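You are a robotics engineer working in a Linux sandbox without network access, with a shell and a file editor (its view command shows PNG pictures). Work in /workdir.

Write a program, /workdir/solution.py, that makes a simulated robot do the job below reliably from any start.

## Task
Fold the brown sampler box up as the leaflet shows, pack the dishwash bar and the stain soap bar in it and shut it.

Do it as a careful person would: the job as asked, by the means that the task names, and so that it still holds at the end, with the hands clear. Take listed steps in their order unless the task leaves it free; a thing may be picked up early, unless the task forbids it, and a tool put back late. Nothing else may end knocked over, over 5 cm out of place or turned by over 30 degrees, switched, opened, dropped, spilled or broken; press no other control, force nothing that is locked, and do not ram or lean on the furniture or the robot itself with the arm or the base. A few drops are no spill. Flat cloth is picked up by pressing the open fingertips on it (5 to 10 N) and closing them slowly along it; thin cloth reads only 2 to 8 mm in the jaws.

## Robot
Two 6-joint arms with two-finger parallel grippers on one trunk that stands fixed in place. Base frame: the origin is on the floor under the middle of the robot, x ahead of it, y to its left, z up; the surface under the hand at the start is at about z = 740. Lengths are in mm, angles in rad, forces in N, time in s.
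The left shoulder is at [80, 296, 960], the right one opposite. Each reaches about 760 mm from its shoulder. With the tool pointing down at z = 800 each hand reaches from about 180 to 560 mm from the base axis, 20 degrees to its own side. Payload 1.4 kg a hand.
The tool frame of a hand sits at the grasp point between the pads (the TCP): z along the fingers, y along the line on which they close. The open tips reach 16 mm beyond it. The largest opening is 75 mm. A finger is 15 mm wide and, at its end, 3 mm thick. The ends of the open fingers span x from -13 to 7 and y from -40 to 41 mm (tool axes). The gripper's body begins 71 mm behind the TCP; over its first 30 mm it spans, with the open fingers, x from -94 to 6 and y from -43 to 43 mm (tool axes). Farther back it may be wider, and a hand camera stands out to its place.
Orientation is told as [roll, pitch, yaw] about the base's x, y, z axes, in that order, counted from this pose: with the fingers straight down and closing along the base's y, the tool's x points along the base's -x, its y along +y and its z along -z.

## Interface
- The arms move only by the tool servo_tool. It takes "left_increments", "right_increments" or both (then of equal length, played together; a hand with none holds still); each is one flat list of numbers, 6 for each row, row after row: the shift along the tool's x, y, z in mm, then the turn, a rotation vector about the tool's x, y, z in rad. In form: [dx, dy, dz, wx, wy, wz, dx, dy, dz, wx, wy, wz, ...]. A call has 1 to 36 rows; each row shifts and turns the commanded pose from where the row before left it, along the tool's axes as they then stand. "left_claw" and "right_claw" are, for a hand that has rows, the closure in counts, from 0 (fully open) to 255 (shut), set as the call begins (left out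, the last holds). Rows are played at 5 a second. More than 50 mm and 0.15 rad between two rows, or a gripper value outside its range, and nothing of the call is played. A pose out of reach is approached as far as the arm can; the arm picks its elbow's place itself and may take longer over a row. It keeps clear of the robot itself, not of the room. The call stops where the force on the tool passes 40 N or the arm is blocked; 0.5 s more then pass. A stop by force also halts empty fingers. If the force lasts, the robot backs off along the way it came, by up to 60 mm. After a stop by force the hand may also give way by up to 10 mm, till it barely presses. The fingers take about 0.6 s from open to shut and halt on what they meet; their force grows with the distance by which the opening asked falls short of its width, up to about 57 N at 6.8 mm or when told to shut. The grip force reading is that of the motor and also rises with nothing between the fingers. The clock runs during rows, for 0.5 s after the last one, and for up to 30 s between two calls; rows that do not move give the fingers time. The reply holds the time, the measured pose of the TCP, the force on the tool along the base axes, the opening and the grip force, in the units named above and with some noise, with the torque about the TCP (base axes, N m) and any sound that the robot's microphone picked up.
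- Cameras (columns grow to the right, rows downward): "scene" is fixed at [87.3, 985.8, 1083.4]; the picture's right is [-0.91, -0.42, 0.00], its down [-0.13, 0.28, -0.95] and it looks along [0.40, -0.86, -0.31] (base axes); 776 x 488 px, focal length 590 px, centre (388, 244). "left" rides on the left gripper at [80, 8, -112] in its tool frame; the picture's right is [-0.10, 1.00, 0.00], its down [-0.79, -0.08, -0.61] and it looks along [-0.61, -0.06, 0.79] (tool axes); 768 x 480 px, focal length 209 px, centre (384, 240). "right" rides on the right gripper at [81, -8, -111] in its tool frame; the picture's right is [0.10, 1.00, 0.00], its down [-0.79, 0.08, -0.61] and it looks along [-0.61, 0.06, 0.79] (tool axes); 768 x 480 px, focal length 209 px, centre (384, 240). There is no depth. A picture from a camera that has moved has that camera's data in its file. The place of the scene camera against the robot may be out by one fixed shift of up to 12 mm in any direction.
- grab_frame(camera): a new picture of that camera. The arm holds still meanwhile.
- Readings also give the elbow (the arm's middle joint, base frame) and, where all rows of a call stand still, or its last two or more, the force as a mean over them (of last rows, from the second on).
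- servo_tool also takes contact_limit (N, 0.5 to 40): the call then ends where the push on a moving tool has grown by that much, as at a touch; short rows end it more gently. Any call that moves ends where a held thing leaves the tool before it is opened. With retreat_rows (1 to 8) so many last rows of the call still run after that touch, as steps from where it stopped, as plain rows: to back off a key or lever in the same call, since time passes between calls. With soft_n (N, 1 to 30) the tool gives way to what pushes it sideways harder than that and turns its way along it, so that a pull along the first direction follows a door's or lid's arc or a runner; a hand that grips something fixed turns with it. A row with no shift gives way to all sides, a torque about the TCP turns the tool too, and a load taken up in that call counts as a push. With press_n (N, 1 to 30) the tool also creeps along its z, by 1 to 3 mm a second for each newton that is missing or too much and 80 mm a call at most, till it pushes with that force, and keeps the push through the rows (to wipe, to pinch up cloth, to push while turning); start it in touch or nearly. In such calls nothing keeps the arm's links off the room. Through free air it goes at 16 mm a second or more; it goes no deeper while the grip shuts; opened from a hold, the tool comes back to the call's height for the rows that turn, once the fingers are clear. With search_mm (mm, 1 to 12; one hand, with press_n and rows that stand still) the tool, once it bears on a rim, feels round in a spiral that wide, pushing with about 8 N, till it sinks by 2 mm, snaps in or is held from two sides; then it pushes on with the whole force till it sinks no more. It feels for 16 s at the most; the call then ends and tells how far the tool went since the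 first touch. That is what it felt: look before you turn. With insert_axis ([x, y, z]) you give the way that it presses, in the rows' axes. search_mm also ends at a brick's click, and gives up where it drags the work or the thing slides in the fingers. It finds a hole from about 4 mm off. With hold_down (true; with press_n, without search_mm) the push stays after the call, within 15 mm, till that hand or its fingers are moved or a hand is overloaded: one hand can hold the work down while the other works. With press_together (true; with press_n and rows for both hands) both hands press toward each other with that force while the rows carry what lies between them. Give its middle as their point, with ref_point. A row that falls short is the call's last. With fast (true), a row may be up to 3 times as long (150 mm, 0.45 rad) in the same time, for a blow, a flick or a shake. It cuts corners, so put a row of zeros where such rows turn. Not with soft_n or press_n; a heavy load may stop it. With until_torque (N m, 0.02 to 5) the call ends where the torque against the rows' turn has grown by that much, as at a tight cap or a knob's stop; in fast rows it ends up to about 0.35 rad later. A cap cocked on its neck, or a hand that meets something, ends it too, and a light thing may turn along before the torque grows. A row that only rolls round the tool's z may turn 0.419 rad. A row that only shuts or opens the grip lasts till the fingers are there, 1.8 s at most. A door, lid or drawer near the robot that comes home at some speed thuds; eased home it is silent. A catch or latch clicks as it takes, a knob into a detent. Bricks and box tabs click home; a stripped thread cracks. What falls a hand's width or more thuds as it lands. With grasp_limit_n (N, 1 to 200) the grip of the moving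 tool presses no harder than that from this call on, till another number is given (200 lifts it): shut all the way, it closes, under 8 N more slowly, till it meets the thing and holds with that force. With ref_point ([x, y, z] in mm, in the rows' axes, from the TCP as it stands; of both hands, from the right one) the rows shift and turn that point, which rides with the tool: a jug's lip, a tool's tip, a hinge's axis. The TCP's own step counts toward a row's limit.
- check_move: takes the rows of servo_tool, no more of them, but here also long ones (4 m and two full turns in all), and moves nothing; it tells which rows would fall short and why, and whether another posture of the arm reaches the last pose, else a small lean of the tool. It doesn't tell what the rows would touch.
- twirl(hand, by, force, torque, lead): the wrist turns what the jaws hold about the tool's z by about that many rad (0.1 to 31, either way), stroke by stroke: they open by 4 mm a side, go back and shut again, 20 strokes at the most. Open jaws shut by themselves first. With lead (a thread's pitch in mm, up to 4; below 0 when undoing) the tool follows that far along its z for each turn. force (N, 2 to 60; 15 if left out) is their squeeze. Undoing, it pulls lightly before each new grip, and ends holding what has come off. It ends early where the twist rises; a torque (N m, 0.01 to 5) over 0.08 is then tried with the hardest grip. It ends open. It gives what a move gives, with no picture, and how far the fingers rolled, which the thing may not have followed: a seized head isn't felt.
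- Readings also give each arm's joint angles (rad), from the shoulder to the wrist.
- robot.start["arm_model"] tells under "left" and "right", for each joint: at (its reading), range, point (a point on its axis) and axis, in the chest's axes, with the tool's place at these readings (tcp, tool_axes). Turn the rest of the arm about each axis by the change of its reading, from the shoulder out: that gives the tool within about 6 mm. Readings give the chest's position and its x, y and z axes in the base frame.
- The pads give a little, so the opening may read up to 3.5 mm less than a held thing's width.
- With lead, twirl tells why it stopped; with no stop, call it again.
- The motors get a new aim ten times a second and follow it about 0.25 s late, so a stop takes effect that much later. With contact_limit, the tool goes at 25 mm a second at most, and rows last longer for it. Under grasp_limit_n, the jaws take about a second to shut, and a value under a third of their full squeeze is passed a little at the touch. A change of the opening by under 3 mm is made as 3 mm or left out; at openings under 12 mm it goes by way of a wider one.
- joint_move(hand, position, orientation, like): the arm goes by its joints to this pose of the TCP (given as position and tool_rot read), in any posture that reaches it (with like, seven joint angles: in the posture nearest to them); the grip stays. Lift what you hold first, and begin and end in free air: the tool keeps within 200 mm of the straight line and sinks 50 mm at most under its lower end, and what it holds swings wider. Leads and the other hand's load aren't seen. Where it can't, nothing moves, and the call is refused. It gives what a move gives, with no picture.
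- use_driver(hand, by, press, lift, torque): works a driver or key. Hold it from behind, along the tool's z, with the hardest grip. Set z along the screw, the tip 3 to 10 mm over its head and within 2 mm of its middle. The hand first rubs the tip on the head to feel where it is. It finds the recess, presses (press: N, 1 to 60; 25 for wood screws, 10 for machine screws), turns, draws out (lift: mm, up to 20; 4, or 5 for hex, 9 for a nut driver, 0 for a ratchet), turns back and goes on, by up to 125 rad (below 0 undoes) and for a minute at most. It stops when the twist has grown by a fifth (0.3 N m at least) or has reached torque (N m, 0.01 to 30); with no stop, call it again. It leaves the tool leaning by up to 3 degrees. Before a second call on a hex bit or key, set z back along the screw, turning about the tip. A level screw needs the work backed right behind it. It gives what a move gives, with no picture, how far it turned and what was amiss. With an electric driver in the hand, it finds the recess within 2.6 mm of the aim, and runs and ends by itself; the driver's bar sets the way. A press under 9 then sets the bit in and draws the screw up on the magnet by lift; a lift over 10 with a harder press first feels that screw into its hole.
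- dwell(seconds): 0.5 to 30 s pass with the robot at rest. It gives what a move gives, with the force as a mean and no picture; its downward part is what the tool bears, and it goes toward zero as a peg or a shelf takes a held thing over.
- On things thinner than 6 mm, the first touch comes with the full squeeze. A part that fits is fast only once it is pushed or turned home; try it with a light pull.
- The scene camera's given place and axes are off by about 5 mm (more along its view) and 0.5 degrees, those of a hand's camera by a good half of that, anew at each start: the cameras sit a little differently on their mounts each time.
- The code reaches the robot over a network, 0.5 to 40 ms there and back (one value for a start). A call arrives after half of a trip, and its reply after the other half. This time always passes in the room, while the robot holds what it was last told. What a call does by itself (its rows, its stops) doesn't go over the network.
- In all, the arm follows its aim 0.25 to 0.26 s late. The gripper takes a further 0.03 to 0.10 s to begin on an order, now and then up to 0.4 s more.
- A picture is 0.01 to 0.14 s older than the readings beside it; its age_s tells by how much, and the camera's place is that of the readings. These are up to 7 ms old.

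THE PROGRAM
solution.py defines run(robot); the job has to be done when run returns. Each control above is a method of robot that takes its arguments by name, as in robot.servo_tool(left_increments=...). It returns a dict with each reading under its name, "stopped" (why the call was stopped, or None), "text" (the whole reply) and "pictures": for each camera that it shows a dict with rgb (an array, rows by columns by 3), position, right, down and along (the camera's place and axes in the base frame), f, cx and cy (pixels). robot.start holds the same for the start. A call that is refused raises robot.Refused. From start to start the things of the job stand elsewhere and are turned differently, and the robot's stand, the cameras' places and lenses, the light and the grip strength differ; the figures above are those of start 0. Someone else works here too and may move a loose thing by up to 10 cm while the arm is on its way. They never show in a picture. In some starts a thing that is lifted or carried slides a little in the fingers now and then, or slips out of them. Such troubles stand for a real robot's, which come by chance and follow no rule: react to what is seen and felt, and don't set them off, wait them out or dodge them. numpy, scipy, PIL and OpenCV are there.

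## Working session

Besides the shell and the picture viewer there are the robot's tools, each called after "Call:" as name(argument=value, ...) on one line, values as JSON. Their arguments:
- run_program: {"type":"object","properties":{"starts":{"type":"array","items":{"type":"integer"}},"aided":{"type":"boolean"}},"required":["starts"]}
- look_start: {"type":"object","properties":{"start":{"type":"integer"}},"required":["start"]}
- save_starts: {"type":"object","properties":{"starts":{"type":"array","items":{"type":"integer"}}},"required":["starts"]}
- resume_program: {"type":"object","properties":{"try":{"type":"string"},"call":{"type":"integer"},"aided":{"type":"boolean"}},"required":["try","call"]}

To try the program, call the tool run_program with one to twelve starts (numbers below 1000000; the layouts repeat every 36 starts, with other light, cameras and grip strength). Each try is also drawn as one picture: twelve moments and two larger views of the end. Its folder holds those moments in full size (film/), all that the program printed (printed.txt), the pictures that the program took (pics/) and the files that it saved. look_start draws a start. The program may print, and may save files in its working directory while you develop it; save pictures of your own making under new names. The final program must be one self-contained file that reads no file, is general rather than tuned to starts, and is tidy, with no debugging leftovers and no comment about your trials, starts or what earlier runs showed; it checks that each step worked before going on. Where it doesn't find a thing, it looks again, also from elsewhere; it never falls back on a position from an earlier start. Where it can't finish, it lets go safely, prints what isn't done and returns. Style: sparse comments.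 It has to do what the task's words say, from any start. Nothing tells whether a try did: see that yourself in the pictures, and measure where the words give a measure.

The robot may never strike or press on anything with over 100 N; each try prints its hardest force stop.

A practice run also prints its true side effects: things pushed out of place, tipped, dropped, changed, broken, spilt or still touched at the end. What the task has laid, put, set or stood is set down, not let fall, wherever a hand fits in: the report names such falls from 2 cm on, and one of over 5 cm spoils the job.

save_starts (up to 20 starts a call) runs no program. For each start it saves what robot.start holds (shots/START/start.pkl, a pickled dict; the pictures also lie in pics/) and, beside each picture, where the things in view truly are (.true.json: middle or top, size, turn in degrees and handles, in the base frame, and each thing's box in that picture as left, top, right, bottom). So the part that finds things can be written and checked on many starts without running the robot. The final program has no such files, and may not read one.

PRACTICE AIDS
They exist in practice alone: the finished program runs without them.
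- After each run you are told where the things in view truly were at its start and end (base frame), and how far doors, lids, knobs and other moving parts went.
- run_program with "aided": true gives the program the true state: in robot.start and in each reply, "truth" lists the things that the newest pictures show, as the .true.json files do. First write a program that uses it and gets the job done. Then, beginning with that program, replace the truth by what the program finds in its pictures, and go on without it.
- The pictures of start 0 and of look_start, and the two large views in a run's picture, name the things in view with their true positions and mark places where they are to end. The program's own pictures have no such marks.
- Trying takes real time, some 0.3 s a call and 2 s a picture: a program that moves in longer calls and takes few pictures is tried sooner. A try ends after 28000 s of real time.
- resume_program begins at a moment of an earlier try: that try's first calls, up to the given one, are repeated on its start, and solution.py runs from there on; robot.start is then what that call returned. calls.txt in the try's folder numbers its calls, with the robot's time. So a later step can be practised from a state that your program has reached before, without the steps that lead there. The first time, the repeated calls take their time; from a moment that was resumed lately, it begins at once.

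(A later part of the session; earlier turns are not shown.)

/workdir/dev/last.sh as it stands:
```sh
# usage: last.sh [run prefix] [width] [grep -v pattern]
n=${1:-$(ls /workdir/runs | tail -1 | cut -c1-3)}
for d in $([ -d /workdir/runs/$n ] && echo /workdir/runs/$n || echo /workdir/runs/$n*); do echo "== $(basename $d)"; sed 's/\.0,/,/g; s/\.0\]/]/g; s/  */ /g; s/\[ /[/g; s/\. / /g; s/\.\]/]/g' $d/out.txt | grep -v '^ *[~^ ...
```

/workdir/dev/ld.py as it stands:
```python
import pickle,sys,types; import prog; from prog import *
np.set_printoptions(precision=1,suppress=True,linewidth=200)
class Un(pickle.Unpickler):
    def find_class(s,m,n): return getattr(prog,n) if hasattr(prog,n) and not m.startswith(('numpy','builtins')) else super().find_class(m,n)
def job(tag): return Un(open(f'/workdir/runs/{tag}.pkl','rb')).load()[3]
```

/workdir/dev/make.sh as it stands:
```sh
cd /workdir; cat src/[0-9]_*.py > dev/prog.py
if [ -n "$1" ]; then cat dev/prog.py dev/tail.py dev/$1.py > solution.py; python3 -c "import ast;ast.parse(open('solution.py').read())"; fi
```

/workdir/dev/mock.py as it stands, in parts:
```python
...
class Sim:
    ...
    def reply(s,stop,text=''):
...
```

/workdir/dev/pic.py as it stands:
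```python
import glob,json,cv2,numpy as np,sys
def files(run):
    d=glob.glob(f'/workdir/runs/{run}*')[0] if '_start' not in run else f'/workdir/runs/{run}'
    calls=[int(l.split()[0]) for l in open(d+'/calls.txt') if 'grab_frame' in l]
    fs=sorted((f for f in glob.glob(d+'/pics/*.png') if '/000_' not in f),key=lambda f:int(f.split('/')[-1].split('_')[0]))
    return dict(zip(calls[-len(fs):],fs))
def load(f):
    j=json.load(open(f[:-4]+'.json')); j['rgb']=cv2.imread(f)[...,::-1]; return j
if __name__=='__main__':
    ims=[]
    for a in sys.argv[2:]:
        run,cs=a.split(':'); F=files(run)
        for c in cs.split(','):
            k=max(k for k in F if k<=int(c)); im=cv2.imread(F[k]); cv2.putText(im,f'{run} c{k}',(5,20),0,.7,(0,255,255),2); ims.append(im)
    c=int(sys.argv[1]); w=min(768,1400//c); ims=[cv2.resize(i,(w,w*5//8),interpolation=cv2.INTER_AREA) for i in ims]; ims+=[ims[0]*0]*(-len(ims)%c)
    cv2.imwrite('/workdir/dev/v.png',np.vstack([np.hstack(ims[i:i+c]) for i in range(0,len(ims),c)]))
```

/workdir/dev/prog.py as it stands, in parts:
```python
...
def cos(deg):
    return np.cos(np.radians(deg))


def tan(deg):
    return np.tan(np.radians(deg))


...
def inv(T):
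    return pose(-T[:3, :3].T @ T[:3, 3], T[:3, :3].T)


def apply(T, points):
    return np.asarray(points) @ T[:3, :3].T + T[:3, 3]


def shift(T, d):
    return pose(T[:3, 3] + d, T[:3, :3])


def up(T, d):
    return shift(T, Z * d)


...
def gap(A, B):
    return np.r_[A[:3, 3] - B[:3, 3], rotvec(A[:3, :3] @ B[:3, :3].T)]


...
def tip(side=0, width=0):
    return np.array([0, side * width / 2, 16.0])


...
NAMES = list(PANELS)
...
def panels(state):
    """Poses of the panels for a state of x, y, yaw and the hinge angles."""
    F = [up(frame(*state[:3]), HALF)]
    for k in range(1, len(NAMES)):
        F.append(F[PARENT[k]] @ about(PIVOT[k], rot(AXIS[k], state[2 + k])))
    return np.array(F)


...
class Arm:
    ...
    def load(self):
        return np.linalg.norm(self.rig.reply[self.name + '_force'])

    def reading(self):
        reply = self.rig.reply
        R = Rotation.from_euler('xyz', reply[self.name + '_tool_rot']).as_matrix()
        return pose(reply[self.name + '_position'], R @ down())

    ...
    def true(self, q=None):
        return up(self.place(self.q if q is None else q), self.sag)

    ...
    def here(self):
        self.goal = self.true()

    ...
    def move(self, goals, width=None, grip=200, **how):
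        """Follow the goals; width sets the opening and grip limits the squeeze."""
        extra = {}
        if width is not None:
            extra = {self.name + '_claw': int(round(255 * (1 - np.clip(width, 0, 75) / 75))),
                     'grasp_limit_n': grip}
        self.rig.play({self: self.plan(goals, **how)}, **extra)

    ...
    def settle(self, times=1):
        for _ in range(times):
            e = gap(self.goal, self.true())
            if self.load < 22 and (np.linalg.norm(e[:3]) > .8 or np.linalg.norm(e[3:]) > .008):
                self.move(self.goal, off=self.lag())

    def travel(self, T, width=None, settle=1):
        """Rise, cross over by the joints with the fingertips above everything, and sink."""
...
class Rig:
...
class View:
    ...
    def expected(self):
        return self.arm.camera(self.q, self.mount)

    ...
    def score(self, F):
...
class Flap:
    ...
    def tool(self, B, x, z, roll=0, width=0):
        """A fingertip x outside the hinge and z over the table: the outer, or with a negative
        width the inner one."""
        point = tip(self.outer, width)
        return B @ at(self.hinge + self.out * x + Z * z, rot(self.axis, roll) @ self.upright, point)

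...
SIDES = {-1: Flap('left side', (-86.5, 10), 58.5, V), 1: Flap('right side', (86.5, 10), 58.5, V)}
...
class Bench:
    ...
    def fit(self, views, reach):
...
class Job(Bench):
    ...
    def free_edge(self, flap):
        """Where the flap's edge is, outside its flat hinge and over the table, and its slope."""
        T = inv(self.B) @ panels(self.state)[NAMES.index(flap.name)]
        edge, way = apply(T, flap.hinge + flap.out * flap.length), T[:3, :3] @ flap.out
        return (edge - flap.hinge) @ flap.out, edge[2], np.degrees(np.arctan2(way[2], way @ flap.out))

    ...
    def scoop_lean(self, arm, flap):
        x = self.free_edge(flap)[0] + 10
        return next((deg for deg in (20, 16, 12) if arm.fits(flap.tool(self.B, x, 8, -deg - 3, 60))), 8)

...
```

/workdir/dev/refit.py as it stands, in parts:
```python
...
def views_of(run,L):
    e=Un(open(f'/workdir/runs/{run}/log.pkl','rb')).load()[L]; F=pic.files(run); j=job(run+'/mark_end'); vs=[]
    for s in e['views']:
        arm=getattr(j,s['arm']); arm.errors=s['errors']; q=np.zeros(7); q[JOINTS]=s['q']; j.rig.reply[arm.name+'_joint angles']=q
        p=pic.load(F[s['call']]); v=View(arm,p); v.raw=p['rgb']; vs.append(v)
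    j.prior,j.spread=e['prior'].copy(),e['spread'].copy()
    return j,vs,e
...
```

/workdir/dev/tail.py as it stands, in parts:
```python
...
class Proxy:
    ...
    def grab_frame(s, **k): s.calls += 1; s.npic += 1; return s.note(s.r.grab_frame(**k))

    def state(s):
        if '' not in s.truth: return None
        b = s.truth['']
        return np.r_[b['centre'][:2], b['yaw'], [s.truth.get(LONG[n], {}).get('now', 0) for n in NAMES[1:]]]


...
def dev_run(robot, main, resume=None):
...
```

```bash
cd /workdir && cat > dev/m1.py <<'E'


def main(job):
    arm, flap = job.left, SIDES[1]; p = job.rig.robot
    lean = job.scoop_lean(arm, flap); B = job.B
    x, z, slope = job.free_edge(flap); low = max(2.5, z - 30)
    width = min(75, (z - low) / (tan(lean) + tan(slope)) / cos(lean) + 24)
    print('lean', lean, 'edge', x, z, slope, 'w', width)
    def show(tag):
        tipp = apply(inv(B) @ arm.true(), tip(flap.outer, arm.width)) - flap.hinge
        p.grab_frame(camera='left'); s = p.state()
        print(tag, p.calls, 'tip', tipp, 'q', np.round(arm.q, 2).tolist(), np.round(job.rig.reply['left_force']), 'box', s[:4], 'rot', np.degrees(gap(arm.true(), arm.goal)[3:]))
    for h in (60, 45, 30, 20, 9):
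        arm.travel(flap.tool(B, x + 7, h, -lean, width), width, settle=0) if h == 60 else arm.move(flap.tool(B, x + 7, h, -lean, width))
        show(h)
    arm.settle(2); show('settled')
    p.grab_frame(camera='scene')
def run(robot): dev_run(robot, main, '058_start42/mark_c198')
E
sh dev/make.sh m1
```

```text
(no output)
```

Call:
resume_program(try="058_start42", call=198, aided=true)

```text
start 42: the program ran to its end; ended at 303 s after 14 calls; force stops 1, the hardest at 40 N; side effects: sampler right side is still touched; picture: runs/059_start42/film.png
truly, at the start (base frame, mm): brown sampler box middle [468.0, 211.0, 741.0], turned -5.0 degrees; dishwash bar middle [466.0, -197.0, 749.0], turned -20.0 degrees; brown sampler box inside top [468.0, 212.0, 743.0], turned -5.0 degrees; stain soap bar middle [594.0, -228.0, 749.0], turned 8.0 degrees; brown sampler box left lid wing middle [384.0, 439.0, 741.0], turned to 0.0 degrees (shut 90.0, open 0.0); brown sampler box lid flap middle [497.0, 526.0, 741.0], turned to 0.0 degrees (shut 90.0, open 0.0); brown sampler box lid middle [488.0, 426.0, 741.0], turned to 0.0 degrees (shut 90.0, open 0.0); brown sampler box left back ear middle [363.0, 329.0, 741.0], turned to 0.0 degrees (shut 90.0, open 0.0); brown sampler box back wall middle [478.0, 321.0, 741.0], turned to -0.0 degrees (shut 90.0, open 0.0); brown sampler box right lid wing middle [592.0, 420.0, 741.0], turned to 0.0 degrees (shut 90.0, open 0.0); brown sampler box left side middle [353.0, 221.0, 741.0], turned to -0.0 degrees (shut 90.0, open 0.0); brown sampler box right back ear middle [593.0, 307.0, 741.0], turned to 0.0 degrees (shut 90.0, open 0.0)
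truly, at the end (base frame, mm): brown sampler box middle [377.0, 200.0, 751.0], turned 8.0 degrees; dishwash bar middle [401.0, -302.0, 749.0], turned -74.0 degrees; brown sampler box inside top [377.0, 201.0, 753.0], turned 8.0 degrees; stain soap bar middle [447.0, -402.0, 749.0], turned -1.0 degrees; brown sampler box right side middle [492.0, 215.0, 742.0], turned to 6.4 degrees (shut 90.0, open 0.0); brown sampler box right back ear middle [477.0, 322.0, 742.0], turned to 0.2 degrees (shut 90.0, open 0.0); brown sampler box right front ear middle [506.0, 108.0, 742.0], turned to 0.5 degrees (shut 90.0, open 0.0); brown sampler box back wall middle [363.0, 309.0, 752.0], turned to 1.8 degrees (shut 90.0, open 0.0); brown sampler box front wall middle [392.0, 90.0, 751.0], turned to 0.1 degrees (shut 90.0, open 0.0); brown sampler box wall top middle [397.0, 58.0, 751.0], turned to 0.0 degrees (shut 90.0, open 0.0); brown sampler box left side middle [294.0, 188.0, 790.0], turned to 87.0 degrees (shut 90.0, open 0.0); brown sampler box right lid wing middle [452.0, 431.0, 745.0], turned to 1.0 degrees (shut 90.0, open 0.0); brown sampler box inner wall middle [401.0, 26.0, 751.0], turned to -0.0 degrees (shut 90.0, open 0.0); brown sampler box left back ear middle [273.0, 293.0, 790.0], turned to -12.7 degrees (shut 90.0, open 0.0); brown sampler box lid middle [349.0, 414.0, 756.0], turned to 0.4 degrees (shut 90.0, open 0.0); brown sampler box left front ear middle [302.0, 82.0, 790.0], turned to -12.4 degrees (shut 90.0, open 0.0)
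truly, parts that move: brown sampler box left lid wing turns from 90 (shut) to 0 (open) degrees: 0 at the start, 0 to 0.1 on the way, 0.1 at the end; brown sampler box lid flap turns from 90 (shut) to 0 (open) degrees: 0 at the start, 0 to 0.1 on the way, 0.1 at the end; brown sampler box lid turns from 90 (shut) to 0 (open) degrees: 0 at the start, -0.4 to 0.4 on the way, 0.4 at the end; brown sampler box left back ear turns from 90 (shut) to 0 (open) degrees: 0 at the start, -27.6 to 0.3 on the way, -12.7 at the end; brown sampler box back wall turns from 90 (shut) to 0 (open) degrees: -0 at the start, -1.5 to 2.2 on the way, 1.8 at the end; brown sampler box right lid wing turns from 90 (shut) to 0 (open) degrees: 0 at the start, 0 to 1 on the way, 1 at the end; brown sampler box left side turns from 90 (shut) to 0 (open) degrees: -0 at the start, -0 to 147.6 on the way, 87 at the end; brown sampler box right back ear turns from 90 (shut) to 0 (open) degrees: 0 at the start, 0 to 0.2 on the way, 0.2 at the end
```

```bash
cd /workdir && sh dev/last.sh; python3 dev/pic.py 2 059:204,206,208,300
```

```text
== 059_start42
lean 16 edge 54.96271870252599 21.53371040842375 20.02661355705059 w 54.40462102235671
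60 200 tip [56.7 0.5 51.3] q [0.24, 1.1, 0.85, 1.43, 1.46, -1.27] [-8 2 -0] box [370 203 7 21] rot [-0.1 2.1 -0.3]
45 202 tip [52.8 1.6 39.5] q [0.24, 1.11, 0.87, 1.4, 1.46, -1.27] [-1 0 2] box [370 203 7 21] rot [0 3 -0.2]
30 204 tip [52.1 1.2 24.4] q [0.24, 1.13, 0.9, 1.36, 1.46, -1.27] [-1 -0 2] box [370 203 7 19.7] rot [0.1 3 -0.2]
20 206 tip [52.6 1.1 14.6] q [0.24, 1.14, 0.92, 1.33, 1.46, -1.27] [-3 1 4] box [370 203 7 10.8] rot [0 2.8 -0.2]
9 208 tip [52.6 1.1 5.2] q [0.24, 1.15, 0.94, 1.3, 1.46, -1.27] [-0 -1 4] box [370 203 7 7] rot [-0 2.6 -0.2]
settled 211 tip [60.7 0 6.4] q [0.24, 1.13, 0.96, 1.25, 1.46, -1.27] [0 0 -1] box [377 200 8 6.4] rot [-0.2 0.3 -0.2]
MARK end c212 t303 pics7 real7 cpu1 mem93
```

View /workdir/dev/v.png

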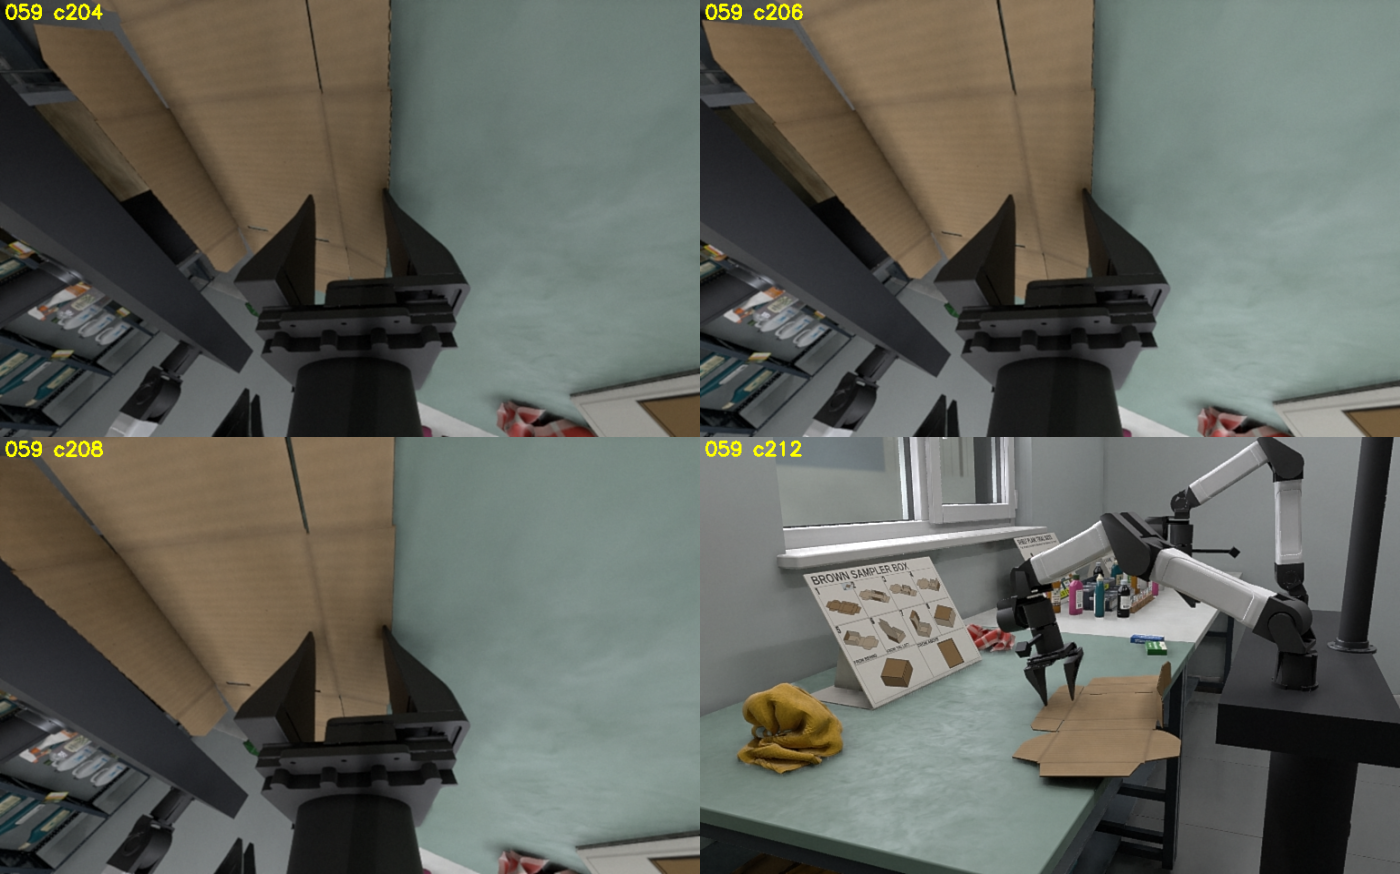

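```bash
cd /workdir && cat > dev/m1.py <<'E'


def run(robot):
    sys.stdout = open('out.txt', 'w', buffering=1)
    START = pickle.load(open('/workdir/shots/0/start.pkl', 'rb'))
    rig = Rig(types.SimpleNamespace(start=START)); rig.robot = robot; rig.reply = robot.start; a = rig.left
    print(np.round(a.limits, 2).tolist())
    a.command = a.reading(); a.here()
    def show(): print(np.round(a.q, 2).tolist(), a.reading()[:3, 3], a.command[:3, 3], [l for l in rig.reply['text'].split('\n') if 'short' in l or 'stop' in l])
    show()
    a.move(a.goal, 40, n=2); show()
    a.move([a.goal, up(a.goal, 100)]); show()
    a.move(shift(a.goal, -60 * U)); show()
    a.move(shift(a.goal, 60 * Z)); show()
E
sh dev/make.sh m1
```

```text
(no output)
```

Call:
resume_program(try="058_start45", call=495)

```text
start 45: the program ran to its end; ended at 763 s after 4 calls; force stops 1, the hardest at 40 N; side effects: sampler front is still touched; sampler inner is still touched; picture: runs/060_start45/film.png
truly, at the start (base frame, mm): brown sampler box middle [438.0, 55.0, 741.0], turned 17.0 degrees; dishwash bar middle [372.0, -289.0, 749.0], turned 108.0 degrees; brown sampler box inside top [437.0, 57.0, 743.0], turned 17.0 degrees; stain soap bar middle [485.0, -244.0, 749.0], turned 111.0 degrees; brown sampler box left back ear middle [296.0, 124.0, 741.0], turned to 0.0 degrees (shut 90.0, open 0.0); brown sampler box left side middle [327.0, 21.0, 741.0], turned to -0.0 degrees (shut 90.0, open 0.0); brown sampler box back wall middle [405.0, 161.0, 741.0], turned to -0.0 degrees (shut 90.0, open 0.0); brown sampler box left lid wing middle [274.0, 235.0, 741.0], turned to 0.0 degrees (shut 90.0, open 0.0); brown sampler box lid middle [374.0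, 262.0, 741.0], turned to 0.0 degrees (shut 90.0, open 0.0); brown sampler box left front ear middle [359.0, -82.0, 741.0], turned to -0.0 degrees (shut 90.0, open 0.0); brown sampler box right back ear middle [517.0, 192.0, 741.0], turned to 0.0 degrees (shut 90.0, open 0.0); brown sampler box front wall middle [470.0, -51.0, 741.0], turned to -0.0 degrees (shut 90.0, open 0.0); brown sampler box inner wall middle [489.0, -112.0, 741.0], turned to 0.0 degrees (shut 90.0, open 0.0); brown sampler box right side middle [548.0, 89.0, 741.0], turned to -0.0 degrees (shut 90.0, open 0.0); brown sampler box wall top middle [480.0, -82.0, 741.0], turned to -0.0 degrees (shut 90.0, open 0.0); brown sampler box right lid wing middle [473.0, 296.0, 741.0], turned to 0.0 degrees (shut 90.0, open 0.0)
truly, at the end (base frame, mm): brown sampler box middle [432.0, 39.0, 741.0], turned -17.0 degrees; dishwash bar middle [372.0, -289.0, 749.0], turned 108.0 degrees; brown sampler box inside top [433.0, 40.0, 743.0], turned -17.0 degrees; stain soap bar middle [485.0, -244.0, 749.0], turned 111.0 degrees; brown sampler box front wall middle [408.0, -39.0, 771.0], turned to 89.7 degrees (shut 90.0, open 0.0); brown sampler box inner wall middle [410.0, -33.0, 772.0], turned to 98.7 degrees (shut 90.0, open 0.0); brown sampler box wall top middle [409.0, -36.0, 800.0], turned to 81.7 degrees (shut 90.0, open 0.0); brown sampler box right front ear middle [464.0, -53.0, 771.0], turned to 89.6 degrees (shut 90.0, open 0.0); brown sampler box left front ear middle [354.0, -19.0, 771.0], turned to 89.6 degrees (shut 90.0, open 0.0); brown sampler box left lid wing middle [411.0, 276.0, 762.0], turned to 67.0 degrees (shut 90.0, open 0.0); brown sampler box right side middle [515.0, 13.0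, 771.0], turned to 88.9 degrees (shut 90.0, open 0.0); brown sampler box left side middle [349.0, 65.0, 771.0], turned to 88.9 degrees (shut 90.0, open 0.0); brown sampler box lid middle [496.0, 245.0, 742.0], turned to -0.6 degrees (shut 90.0, open 0.0); brown sampler box left back ear middle [400.0, 131.0, 771.0], turned to 89.9 degrees (shut 90.0, open 0.0); brown sampler box lid flap middle [526.0, 342.0, 742.0], turned to 1.1 degrees (shut 90.0, open 0.0); brown sampler box back wall middle [465.0, 145.0, 742.0], turned to 0.4 degrees (shut 90.0, open 0.0)
truly, parts that move: brown sampler box left back ear turns from 90 (shut) to 0 (open) degrees: 0 at the start, -25.4 to 172.1 on the way, 89.9 at the end; brown sampler box left side turns from 90 (shut) to 0 (open) degrees: -0 at the start, -0 to 146.9 on the way, 88.9 at the end; brown sampler box back wall turns from 90 (shut) to 0 (open) degrees: -0 at the start, -2.3 to 85.3 on the way, 0.4 at the end; brown sampler box left lid wing turns from 90 (shut) to 0 (open) degrees: 0 at the start, 0 to 122.9 on the way, 67 at the end; brown sampler box lid turns from 90 (shut) to 0 (open) degrees: 0 at the start, -1.7 to 11.9 on the way, -0.6 at the end; brown sampler box left front ear turns from 90 (shut) to 0 (open) degrees: -0 at the start, -25 to 172.1 on the way, 89.6 at the end; brown sampler box right back ear turns from 90 (shut) to 0 (open) degrees: 0 at the start, -26.5 to 172.1 on the way, 89.2 at the end; brown sampler box front wall turns from 90 (shut) to 0 (open) degrees: -0 at the start, -0.6 to 90.5 on the way, 89.7 at the end
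```

```bash
cd /workdir && sh dev/last.sh 060 700; python3 dev/refit.py 058_start44 65
```

```text
== 060_start45
[[-2.58, -1.54, 0.03, -1.54, 0.03, -2.06], [3.02, 2.06, 3.05, 1.54, 3.11, 2.06]]
[0.22, 1.23, 0.82, 1.62, 1.67, -1.63] [460.7 272.8 784.7] [460.7 272.8 784.7] ['stops so far: 1, the hardest at 40 N', 'stopped in row 8 (left hand): the force on the tool passed its limit at 40 N (the readings are from after the stop); the commanded pose is now the measured one']
[0.22, 1.23, 0.82, 1.59, 1.66, -1.62] [465.6 270.9 780.4] [465.6 270.9 780.4] ['left hand out of reach, approached as far as the arm can: row 1 (row 1: joint 4 at its end (1 is at the shoulder); short by 23.0 mm and 0.087 rad)', 'stops so far: 1, the hardest at 40 N']
[0.22, 1.23, 0.82, 1.59, 1.66, -1.62] [465.6 270.9 780.3] [465.6 270.9 780.3] ['left hand out of reach, approached as far as the arm can: row 1 (row 1: joint 4 at its end (1 is at the shoulder); short by 14.0 mm and 0.052 rad)', 'stops so far: 1, the hardest at 40 N']
[0.25, 1.01, 1.3, 1.36, 1.64, -1.59] [409.4 269.1 775 ] [405.6 271.3 780.2] ['stops so far: 1, the hardest at 40 N']
[0.25, 0.9, 1.26, 1.47, 1.64, -1.59] [416.8 266.6 829.2] [405.6 271.3 840.2] ['stops so far: 1, the hardest at 40 N']
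0.895103 [360.1  42.7   0.8  86.8  88.3  89.8  88.1 101.   99.8  61.3  85.1  95.8  32.8  -3.8  95.1  86.5  78.7] [360.9  33.9   0.8] [360.9  34.3   0.7  88.6  88.6  89.3  89.4  89.6  89.6  89.7  74.3 104.8  29.1  -0.5  95.8  86.8  80.1]
```

View /workdir/dev/v.png

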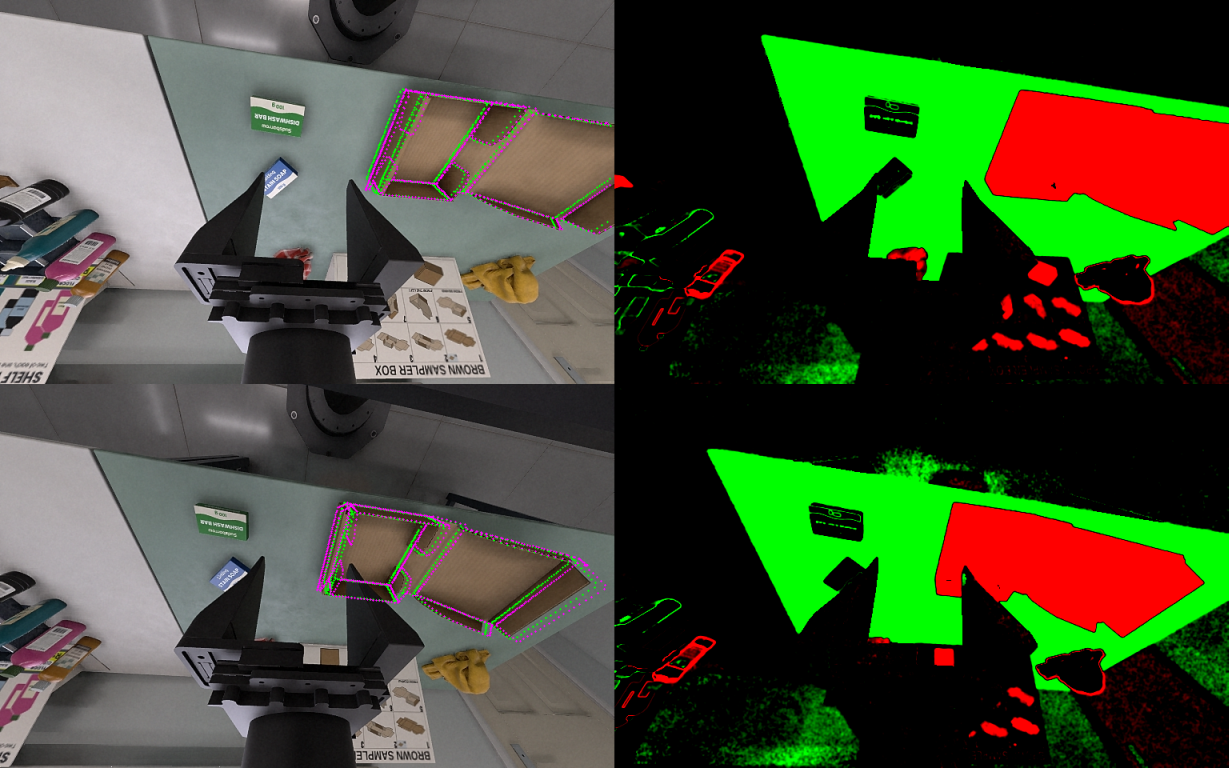

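```bash
cd /workdir && cat dev/refit.py; python3 - <<'E'
import pickle,glob,numpy as np
for d in sorted(glob.glob('runs/0[45]*')):
    try: L=pickle.load(open(d+'/log.pkl','rb'))
    except: continue
    o=[(i,l['where'].split(':')[0].split('>')[-1],l['views'][0]['arm'][0],*np.round(l['truth'][9:12]).astype(int).tolist()) for i,l in enumerate(L) if l['kind']=='fit' and l.get('truth') is not None and l['truth'][10]>12 and l['truth'][9]<86]
    if o: print(d[5:],o[:4])
E
```

```text
"""refit.py run L: redo a logged fit offline and draw it."""
import sys; sys.path.insert(0,'/workdir/dev')
from ld import *; import ld, pic
def views_of(run,L):
    e=Un(open(f'/workdir/runs/{run}/log.pkl','rb')).load()[L]; F=pic.files(run); j=job(run+'/mark_end'); vs=[]
    for s in e['views']:
        arm=getattr(j,s['arm']); arm.errors=s['errors']; q=np.zeros(7); q[JOINTS]=s['q']; j.rig.reply[arm.name+'_joint angles']=q
        p=pic.load(F[s['call']]); v=View(arm,p); v.raw=p['rgb']; vs.append(v)
    j.prior,j.spread=e['prior'].copy(),e['spread'].copy()
    return j,vs,e
def draw(v,state,truth=None):
    im=np.ascontiguousarray(v.raw[...,::-1]).copy(); im2=(np.dstack([v.table*0,v.table,v.card])*255).astype('u1')
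    for st,c in ((truth,(0,255,0)),(state,(255,0,255))):
        if st is None: continue
        for x,y in v.pixels(v.edges(panels(st))[1]): cv2.circle(im,(int(x),int(y)),1,c,-1)
    return np.hstack([im,im2])
if __name__=='__main__':
    j,vs,e=views_of(sys.argv[1],int(sys.argv[2])); st,q=j.fit(vs,e['reach']); print(q,st,e['prior'][:3],e['truth'])
    cv2.imwrite('/workdir/dev/v.png',cv2.resize(np.vstack([draw(v,st,e['truth']) for v in vs]),None,fx=.8,fy=.8,interpolation=cv2.INTER_AREA))Traceback (most recent call last):
  File "<stdin>", line 5, in <module>
TypeError: tuple indices must be integers or slices, not str
```

```bash
cd /workdir && cat dev/ld.py; python3 - <<'E'
import pickle,glob,numpy as np
for d in sorted(glob.glob('runs/0[2345]*')):
    try: L=pickle.load(open(d+'/log.pkl','rb'))
    except: continue
    o=[(i,l['where'].split(':')[0].split('>')[-1],l['views'][0]['arm'][0],*np.round(l['truth'][9:12]).astype(int).tolist()) for i,l in enumerate(L) if isinstance(l,dict) and l['kind']=='fit' and l.get('truth') is not None and l['truth'][10]>12 and l['truth'][9]<86]
    if o: print(d[5:],o[:4])
E
```

```text
import pickle,sys,types; import prog; from prog import *
np.set_printoptions(precision=1,suppress=True,linewidth=200)
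class Un(pickle.Unpickler):
    def find_class(s,m,n): return getattr(prog,n) if hasattr(prog,n) and not m.startswith(('numpy','builtins')) else super().find_class(m,n)
def job(tag): return Un(open(f'/workdir/runs/{tag}.pkl','rb')).load()[3]
045_start4 [(27, 'fold_front', 'r', 52, 36, 74), (28, 'fold_front', 'l', 52, 36, 74)]
054_start12 [(86, 'fold_lid', 'r', 52, 47, 68)]
054_start16 [(56, 'fold_lid', 'r', 52, 45, 71), (71, 'fold_lid', 'r', 12, 13, 72), (72, 'fold_lid', 'r', 12, 13, 72)]
054_start30 [(76, 'fold_lid', 'r', 52, 46, 69), (77, 'fold_wing', 'l', 0, 15, 98), (91, 'fold_lid', 'r', 8, 13, 71)]
054_start35 [(74, 'fold_lid', 'r', 52, 45, 70), (75, 'fold_lid', 'r', 52, 39, 72)]
058_start36 [(32, 'fold_front', 'r', 52, 37, 73), (33, 'fold_front', 'l', 52, 37, 73)]
```

```bash
cd /workdir && cat > dev/hyp.py <<'E'
import sys,glob; sys.path.insert(0,'/workdir/dev')
from refit import *
LOCKED = {'front wall': (90, 2), 'wall top': (82, 5), 'inner wall': (98, 5)}
SPRUNG = {'front wall': (52, 6), 'wall top': (42, 8), 'inner wall': (72, 8)}
RAISED = {'front wall': (36, 10), 'wall top': (0, 3), 'inner wall': (36, 10)}
todo=[('054_start12',86),('054_start16',56),('054_start30',76),('054_start35',74),('058_start36',32),('058_start44',65),('058_start44',66),('058_start37',28),('058_start37',29)]
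for run in ('057_start16','057_start30','058_start39','058_start45'):
    L=Un(open(f'/workdir/runs/{run}/log.pkl','rb')).load()
    todo+=[(run,i) for i,l in enumerate(L) if 'fold_front' in l.get('where','').split('>')[-1] and l['views'][0]['arm']=='right' and l['truth'][9]>18][:4]
for run,L in todo:
    j,vs,e=views_of(run,L); out=[]
    for c in (LOCKED,SPRUNG,RAISED):
        for n,(a,s) in c.items(): k=2+NAMES.index(n); j.prior[k],j.spread[k]=a,s
        for v in vs: v.camera=v.expected()
        st,q=j.fit(vs,60); out.append((q,sum(v.score(panels(st)) for v in vs),sum(v.inliers for v in vs),st[9:12].round().astype(int)))
    m=max(o[1] for o in out)
    print(run,L,e['truth'][9:12].round(),' | '.join(f'q{q:.3f} s{s-m:.0f} i{i:.0f} {a}' for q,s,i,a in out))
E
python3 dev/hyp.py
```

```text
054_start12 86 [52. 47. 68.] q0.923 s-4013 i239 [92 82 97] | q0.979 s0 i288 [48 43 73] | q0.913 s-5692 i212 [20  1 53]
054_start16 56 [52. 45. 71.] q0.934 s0 i148 [ 87  88 103] | q0.924 s-307 i196 [46 14 98] | q0.930 s-1771 i123 [29  1 50]
054_start30 76 [52. 46. 69.] q0.924 s-3384 i341 [ 93  92 104] | q0.981 s0 i412 [51 34 80] | q0.966 s-1083 i400 [50  2 35]
054_start35 74 [52. 45. 70.] q0.938 s-2273 i260 [ 92  90 106] | q0.982 s0 i316 [50 27 88] | q0.969 s-960 i297 [51  1 33]
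058_start36 32 [52. 37. 73.] q0.925 s-2810 i250 [ 91  91 106] | q0.980 s0 i319 [52 24 83] | q0.964 s-1348 i308 [53  3 53]
058_start44 65 [ 90.  74. 105.] q0.981 s0 i503 [89 83 99] | q0.838 s-9404 i370 [46 18 89] | q0.809 s-11661 i319 [35  1 44]
058_start44 66 [ 90.  74. 105.] q0.982 s0 i492 [89 82 98] | q0.824 s-10719 i363 [42 22 79] | q0.798 s-13076 i304 [30  2 51]
058_start37 28 [90. 82. 98.] q0.986 s0 i471 [ 87  47 111] | q0.947 s-3979 i338 [66 41 70] | q0.813 s-22670 i341 [45  0 36]
058_start37 29 [90. 82. 98.] q0.983 s0 i459 [88 82 98] | q0.950 s-2762 i373 [71 37 64] | q0.809 s-18197 i362 [37  0 36]
057_start16 26 [37.  1. 31.] q0.893 s-6248 i113 [90 82 98] | q0.908 s-3742 i135 [50 15 99] | q0.973 s0 i216 [37 -1 33]
057_start16 27 [90. 80. 99.] q0.973 s0 i253 [90 82 98] | q0.909 s-2946 i239 [57 40 76] | q0.904 s-3555 i241 [57  0 30]
057_start16 28 [90. 80. 99.] q0.974 s0 i257 [89 83 99] | q0.909 s-2978 i236 [56 39 76] | q0.889 s-5244 i164 [53  1 42]
057_start16 40 [ 90.  75. 104.] q0.954 s0 i222 [89 83 99] | q0.860 s-6158 i182 [29 32 72] | q0.850 s-6880 i144 [30  2 50]
057_start30 31 [34.  1. 32.] q0.895 s-11095 i240 [93 81 96] | q0.904 s-5937 i233 [42 26 92] | q0.978 s0 i364 [35  0 33]
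057_start30 32 [90. 88. 91.] q0.980 s0 i457 [ 89  86 100] | q0.924 s-2680 i354 [58 40 74] | q0.918 s-2782 i393 [58  0 28]
057_start30 33 [90. 88. 91.] q0.980 s0 i398 [89 83 99] | q0.976 s-531 i342 [75 39 67] | q0.916 s-3196 i408 [56 -1 30]
057_start30 46 [90. 84. 95.] q0.981 s0 i493 [89 82 98] | q0.823 s-10975 i341 [41 23 78] | q0.788 s-13480 i317 [34  1 46]
058_start39 26 [35.  1. 32.] q0.772 s-11492 i176 [ 90  88 103] | q0.874 s-6322 i198 [56 26 57] | q0.972 s0 i324 [36 -1 32]
058_start39 27 [90. 82. 97.] q0.981 s0 i406 [ 90  87 100] | q0.919 s-2512 i351 [56 40 75] | q0.905 s-3634 i386 [57 -1 30]
058_start39 28 [90. 82. 97.] q0.981 s0 i358 [89 83 99] | q0.965 s-777 i304 [71 39 68] | q0.891 s-5111 i258 [53  0 40]
058_start39 35 [ 90.  79. 100.] q0.933 s0 i289 [90 82 98] | q0.926 s-222 i318 [71 37 70] | q0.873 s-2763 i244 [35  1 36]
058_start45 27 [36.  1. 31.] q0.886 s-6845 i185 [ 90  88 103] | q0.903 s-3656 i247 [36 26 70] | q0.975 s0 i328 [37  0 32]
058_start45 28 [90. 83. 96.] q0.978 s0 i364 [90 83 99] | q0.918 s-2489 i347 [57 39 75] | q0.906 s-3556 i347 [57 -1 31]
058_start45 29 [90. 83. 96.] q0.978 s0 i359 [89 83 99] | q0.928 s-2268 i302 [60 40 72] | q0.902 s-4015 i369 [56 -1 32]
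058_start45 36 [90. 80. 99.] q0.959 s0 i274 [88 82 98] | q0.951 s-184 i261 [66 35 68] | q0.921 s-2445 i216 [31  2 58]
```

```bash
cd /workdir && sed -i "s/^LOCKED = .*/LOCKED = {'front wall': (90, 1), 'wall top': (84, 1), 'inner wall': (96, 1)}/; s/^SPRUNG = .*/SPRUNG = {'front wall': (52, 1), 'wall top': (42, 1), 'inner wall': (71, 1)}/; s/^RAISED = .*/RAISED = {'front wall': (36, 2), 'wall top': (0, 1), 'inner wall': (33, 3)}/" dev/hyp.py && python3 dev/hyp.py
```

```text
054_start12 86 [52. 47. 68.] q0.927 s-3369 i244 [91 84 96] | q0.981 s0 i330 [50 41 72] | q0.956 s-1807 i270 [40  1 44]
054_start16 56 [52. 45. 71.] q0.934 s-2336 i161 [91 84 96] | q0.977 s0 i252 [51 41 72] | q0.930 s-5257 i90 [36  0 37]
054_start30 76 [52. 46. 69.] q0.923 s-4298 i337 [91 84 96] | q0.981 s0 i443 [51 41 72] | q0.963 s-1520 i392 [47  1 39]
054_start35 74 [52. 45. 70.] q0.936 s-2580 i255 [90 84 96] | q0.982 s0 i354 [51 41 72] | q0.958 s-2055 i282 [43  1 40]
058_start36 32 [52. 37. 73.] q0.926 s-2996 i239 [90 84 96] | q0.979 s0 i358 [51 40 70] | q0.877 s-6855 i238 [36  0 33]
058_start44 65 [ 90.  74. 105.] q0.981 s0 i502 [90 84 96] | q0.864 s-9766 i316 [51 40 71] | q0.841 s-11705 i303 [39  1 37]
058_start44 66 [ 90.  74. 105.] q0.982 s0 i493 [89 84 96] | q0.864 s-10173 i313 [52 40 71] | q0.803 s-14774 i232 [36  0 37]
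058_start37 28 [90. 82. 98.] q0.986 s0 i441 [88 82 96] | q0.924 s-5701 i358 [50 42 71] | q0.816 s-22500 i342 [36  0 33]
058_start37 29 [90. 82. 98.] q0.983 s0 i462 [89 84 96] | q0.932 s-4840 i382 [52 42 71] | q0.809 s-18325 i364 [36  0 33]
057_start16 26 [37.  1. 31.] q0.893 s-6232 i118 [90 84 96] | q0.905 s-3959 i78 [51 41 71] | q0.972 s0 i215 [37  0 33]
057_start16 27 [90. 80. 99.] q0.973 s0 i252 [90 84 96] | q0.909 s-2853 i191 [56 43 72] | q0.810 s-11546 i178 [36  0 33]
057_start16 28 [90. 80. 99.] q0.974 s0 i257 [90 84 96] | q0.909 s-2973 i188 [55 42 72] | q0.804 s-12321 i180 [36  0 33]
057_start16 40 [ 90.  75. 104.] q0.954 s0 i223 [90 84 96] | q0.904 s-4940 i135 [52 41 72] | q0.853 s-8702 i68 [39  0 34]
057_start30 31 [34.  1. 32.] q0.895 s-11291 i233 [92 84 96] | q0.898 s-6559 i216 [50 42 71] | q0.978 s0 i366 [35  0 33]
057_start30 32 [90. 88. 91.] q0.980 s0 i417 [89 84 96] | q0.922 s-2713 i322 [56 42 71] | q0.825 s-10132 i301 [36  0 33]
057_start30 33 [90. 88. 91.] q0.980 s0 i393 [89 84 96] | q0.921 s-2963 i316 [55 42 71] | q0.816 s-11618 i290 [36  0 33]
057_start30 46 [90. 84. 95.] q0.981 s0 i493 [89 84 96] | q0.861 s-10484 i293 [51 41 71] | q0.834 s-12541 i269 [39  1 39]
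058_start39 26 [35.  1. 32.] q0.766 s-12220 i180 [90 84 96] | q0.900 s-5205 i234 [53 42 71] | q0.972 s0 i326 [36  0 32]
058_start39 27 [90. 82. 97.] q0.981 s0 i366 [90 84 96] | q0.920 s-2535 i306 [56 43 72] | q0.815 s-11464 i268 [36  0 33]
058_start39 28 [90. 82. 97.] q0.981 s0 i356 [90 84 96] | q0.918 s-2840 i293 [54 42 71] | q0.807 s-12696 i271 [36  0 33]
058_start39 35 [ 90.  79. 100.] q0.934 s0 i291 [90 84 96] | q0.910 s-2574 i278 [51 41 71] | q0.837 s-3215 i204 [39  1 38]
058_start45 27 [36.  1. 31.] q0.852 s-8271 i184 [90 84 96] | q0.899 s-4224 i216 [50 42 71] | q0.975 s0 i325 [37  0 31]
058_start45 28 [90. 83. 96.] q0.978 s0 i365 [90 84 96] | q0.918 s-2513 i292 [56 42 71] | q0.812 s-11597 i263 [36  0 33]
058_start45 29 [90. 83. 96.] q0.978 s0 i361 [89 84 96] | q0.916 s-2828 i291 [55 42 71] | q0.835 s-10357 i260 [39  0 36]
058_start45 36 [90. 80. 99.] q0.959 s0 i274 [89 84 96] | q0.939 s-858 i247 [51 41 71] | q0.869 s-3305 i208 [39  1 40]
```

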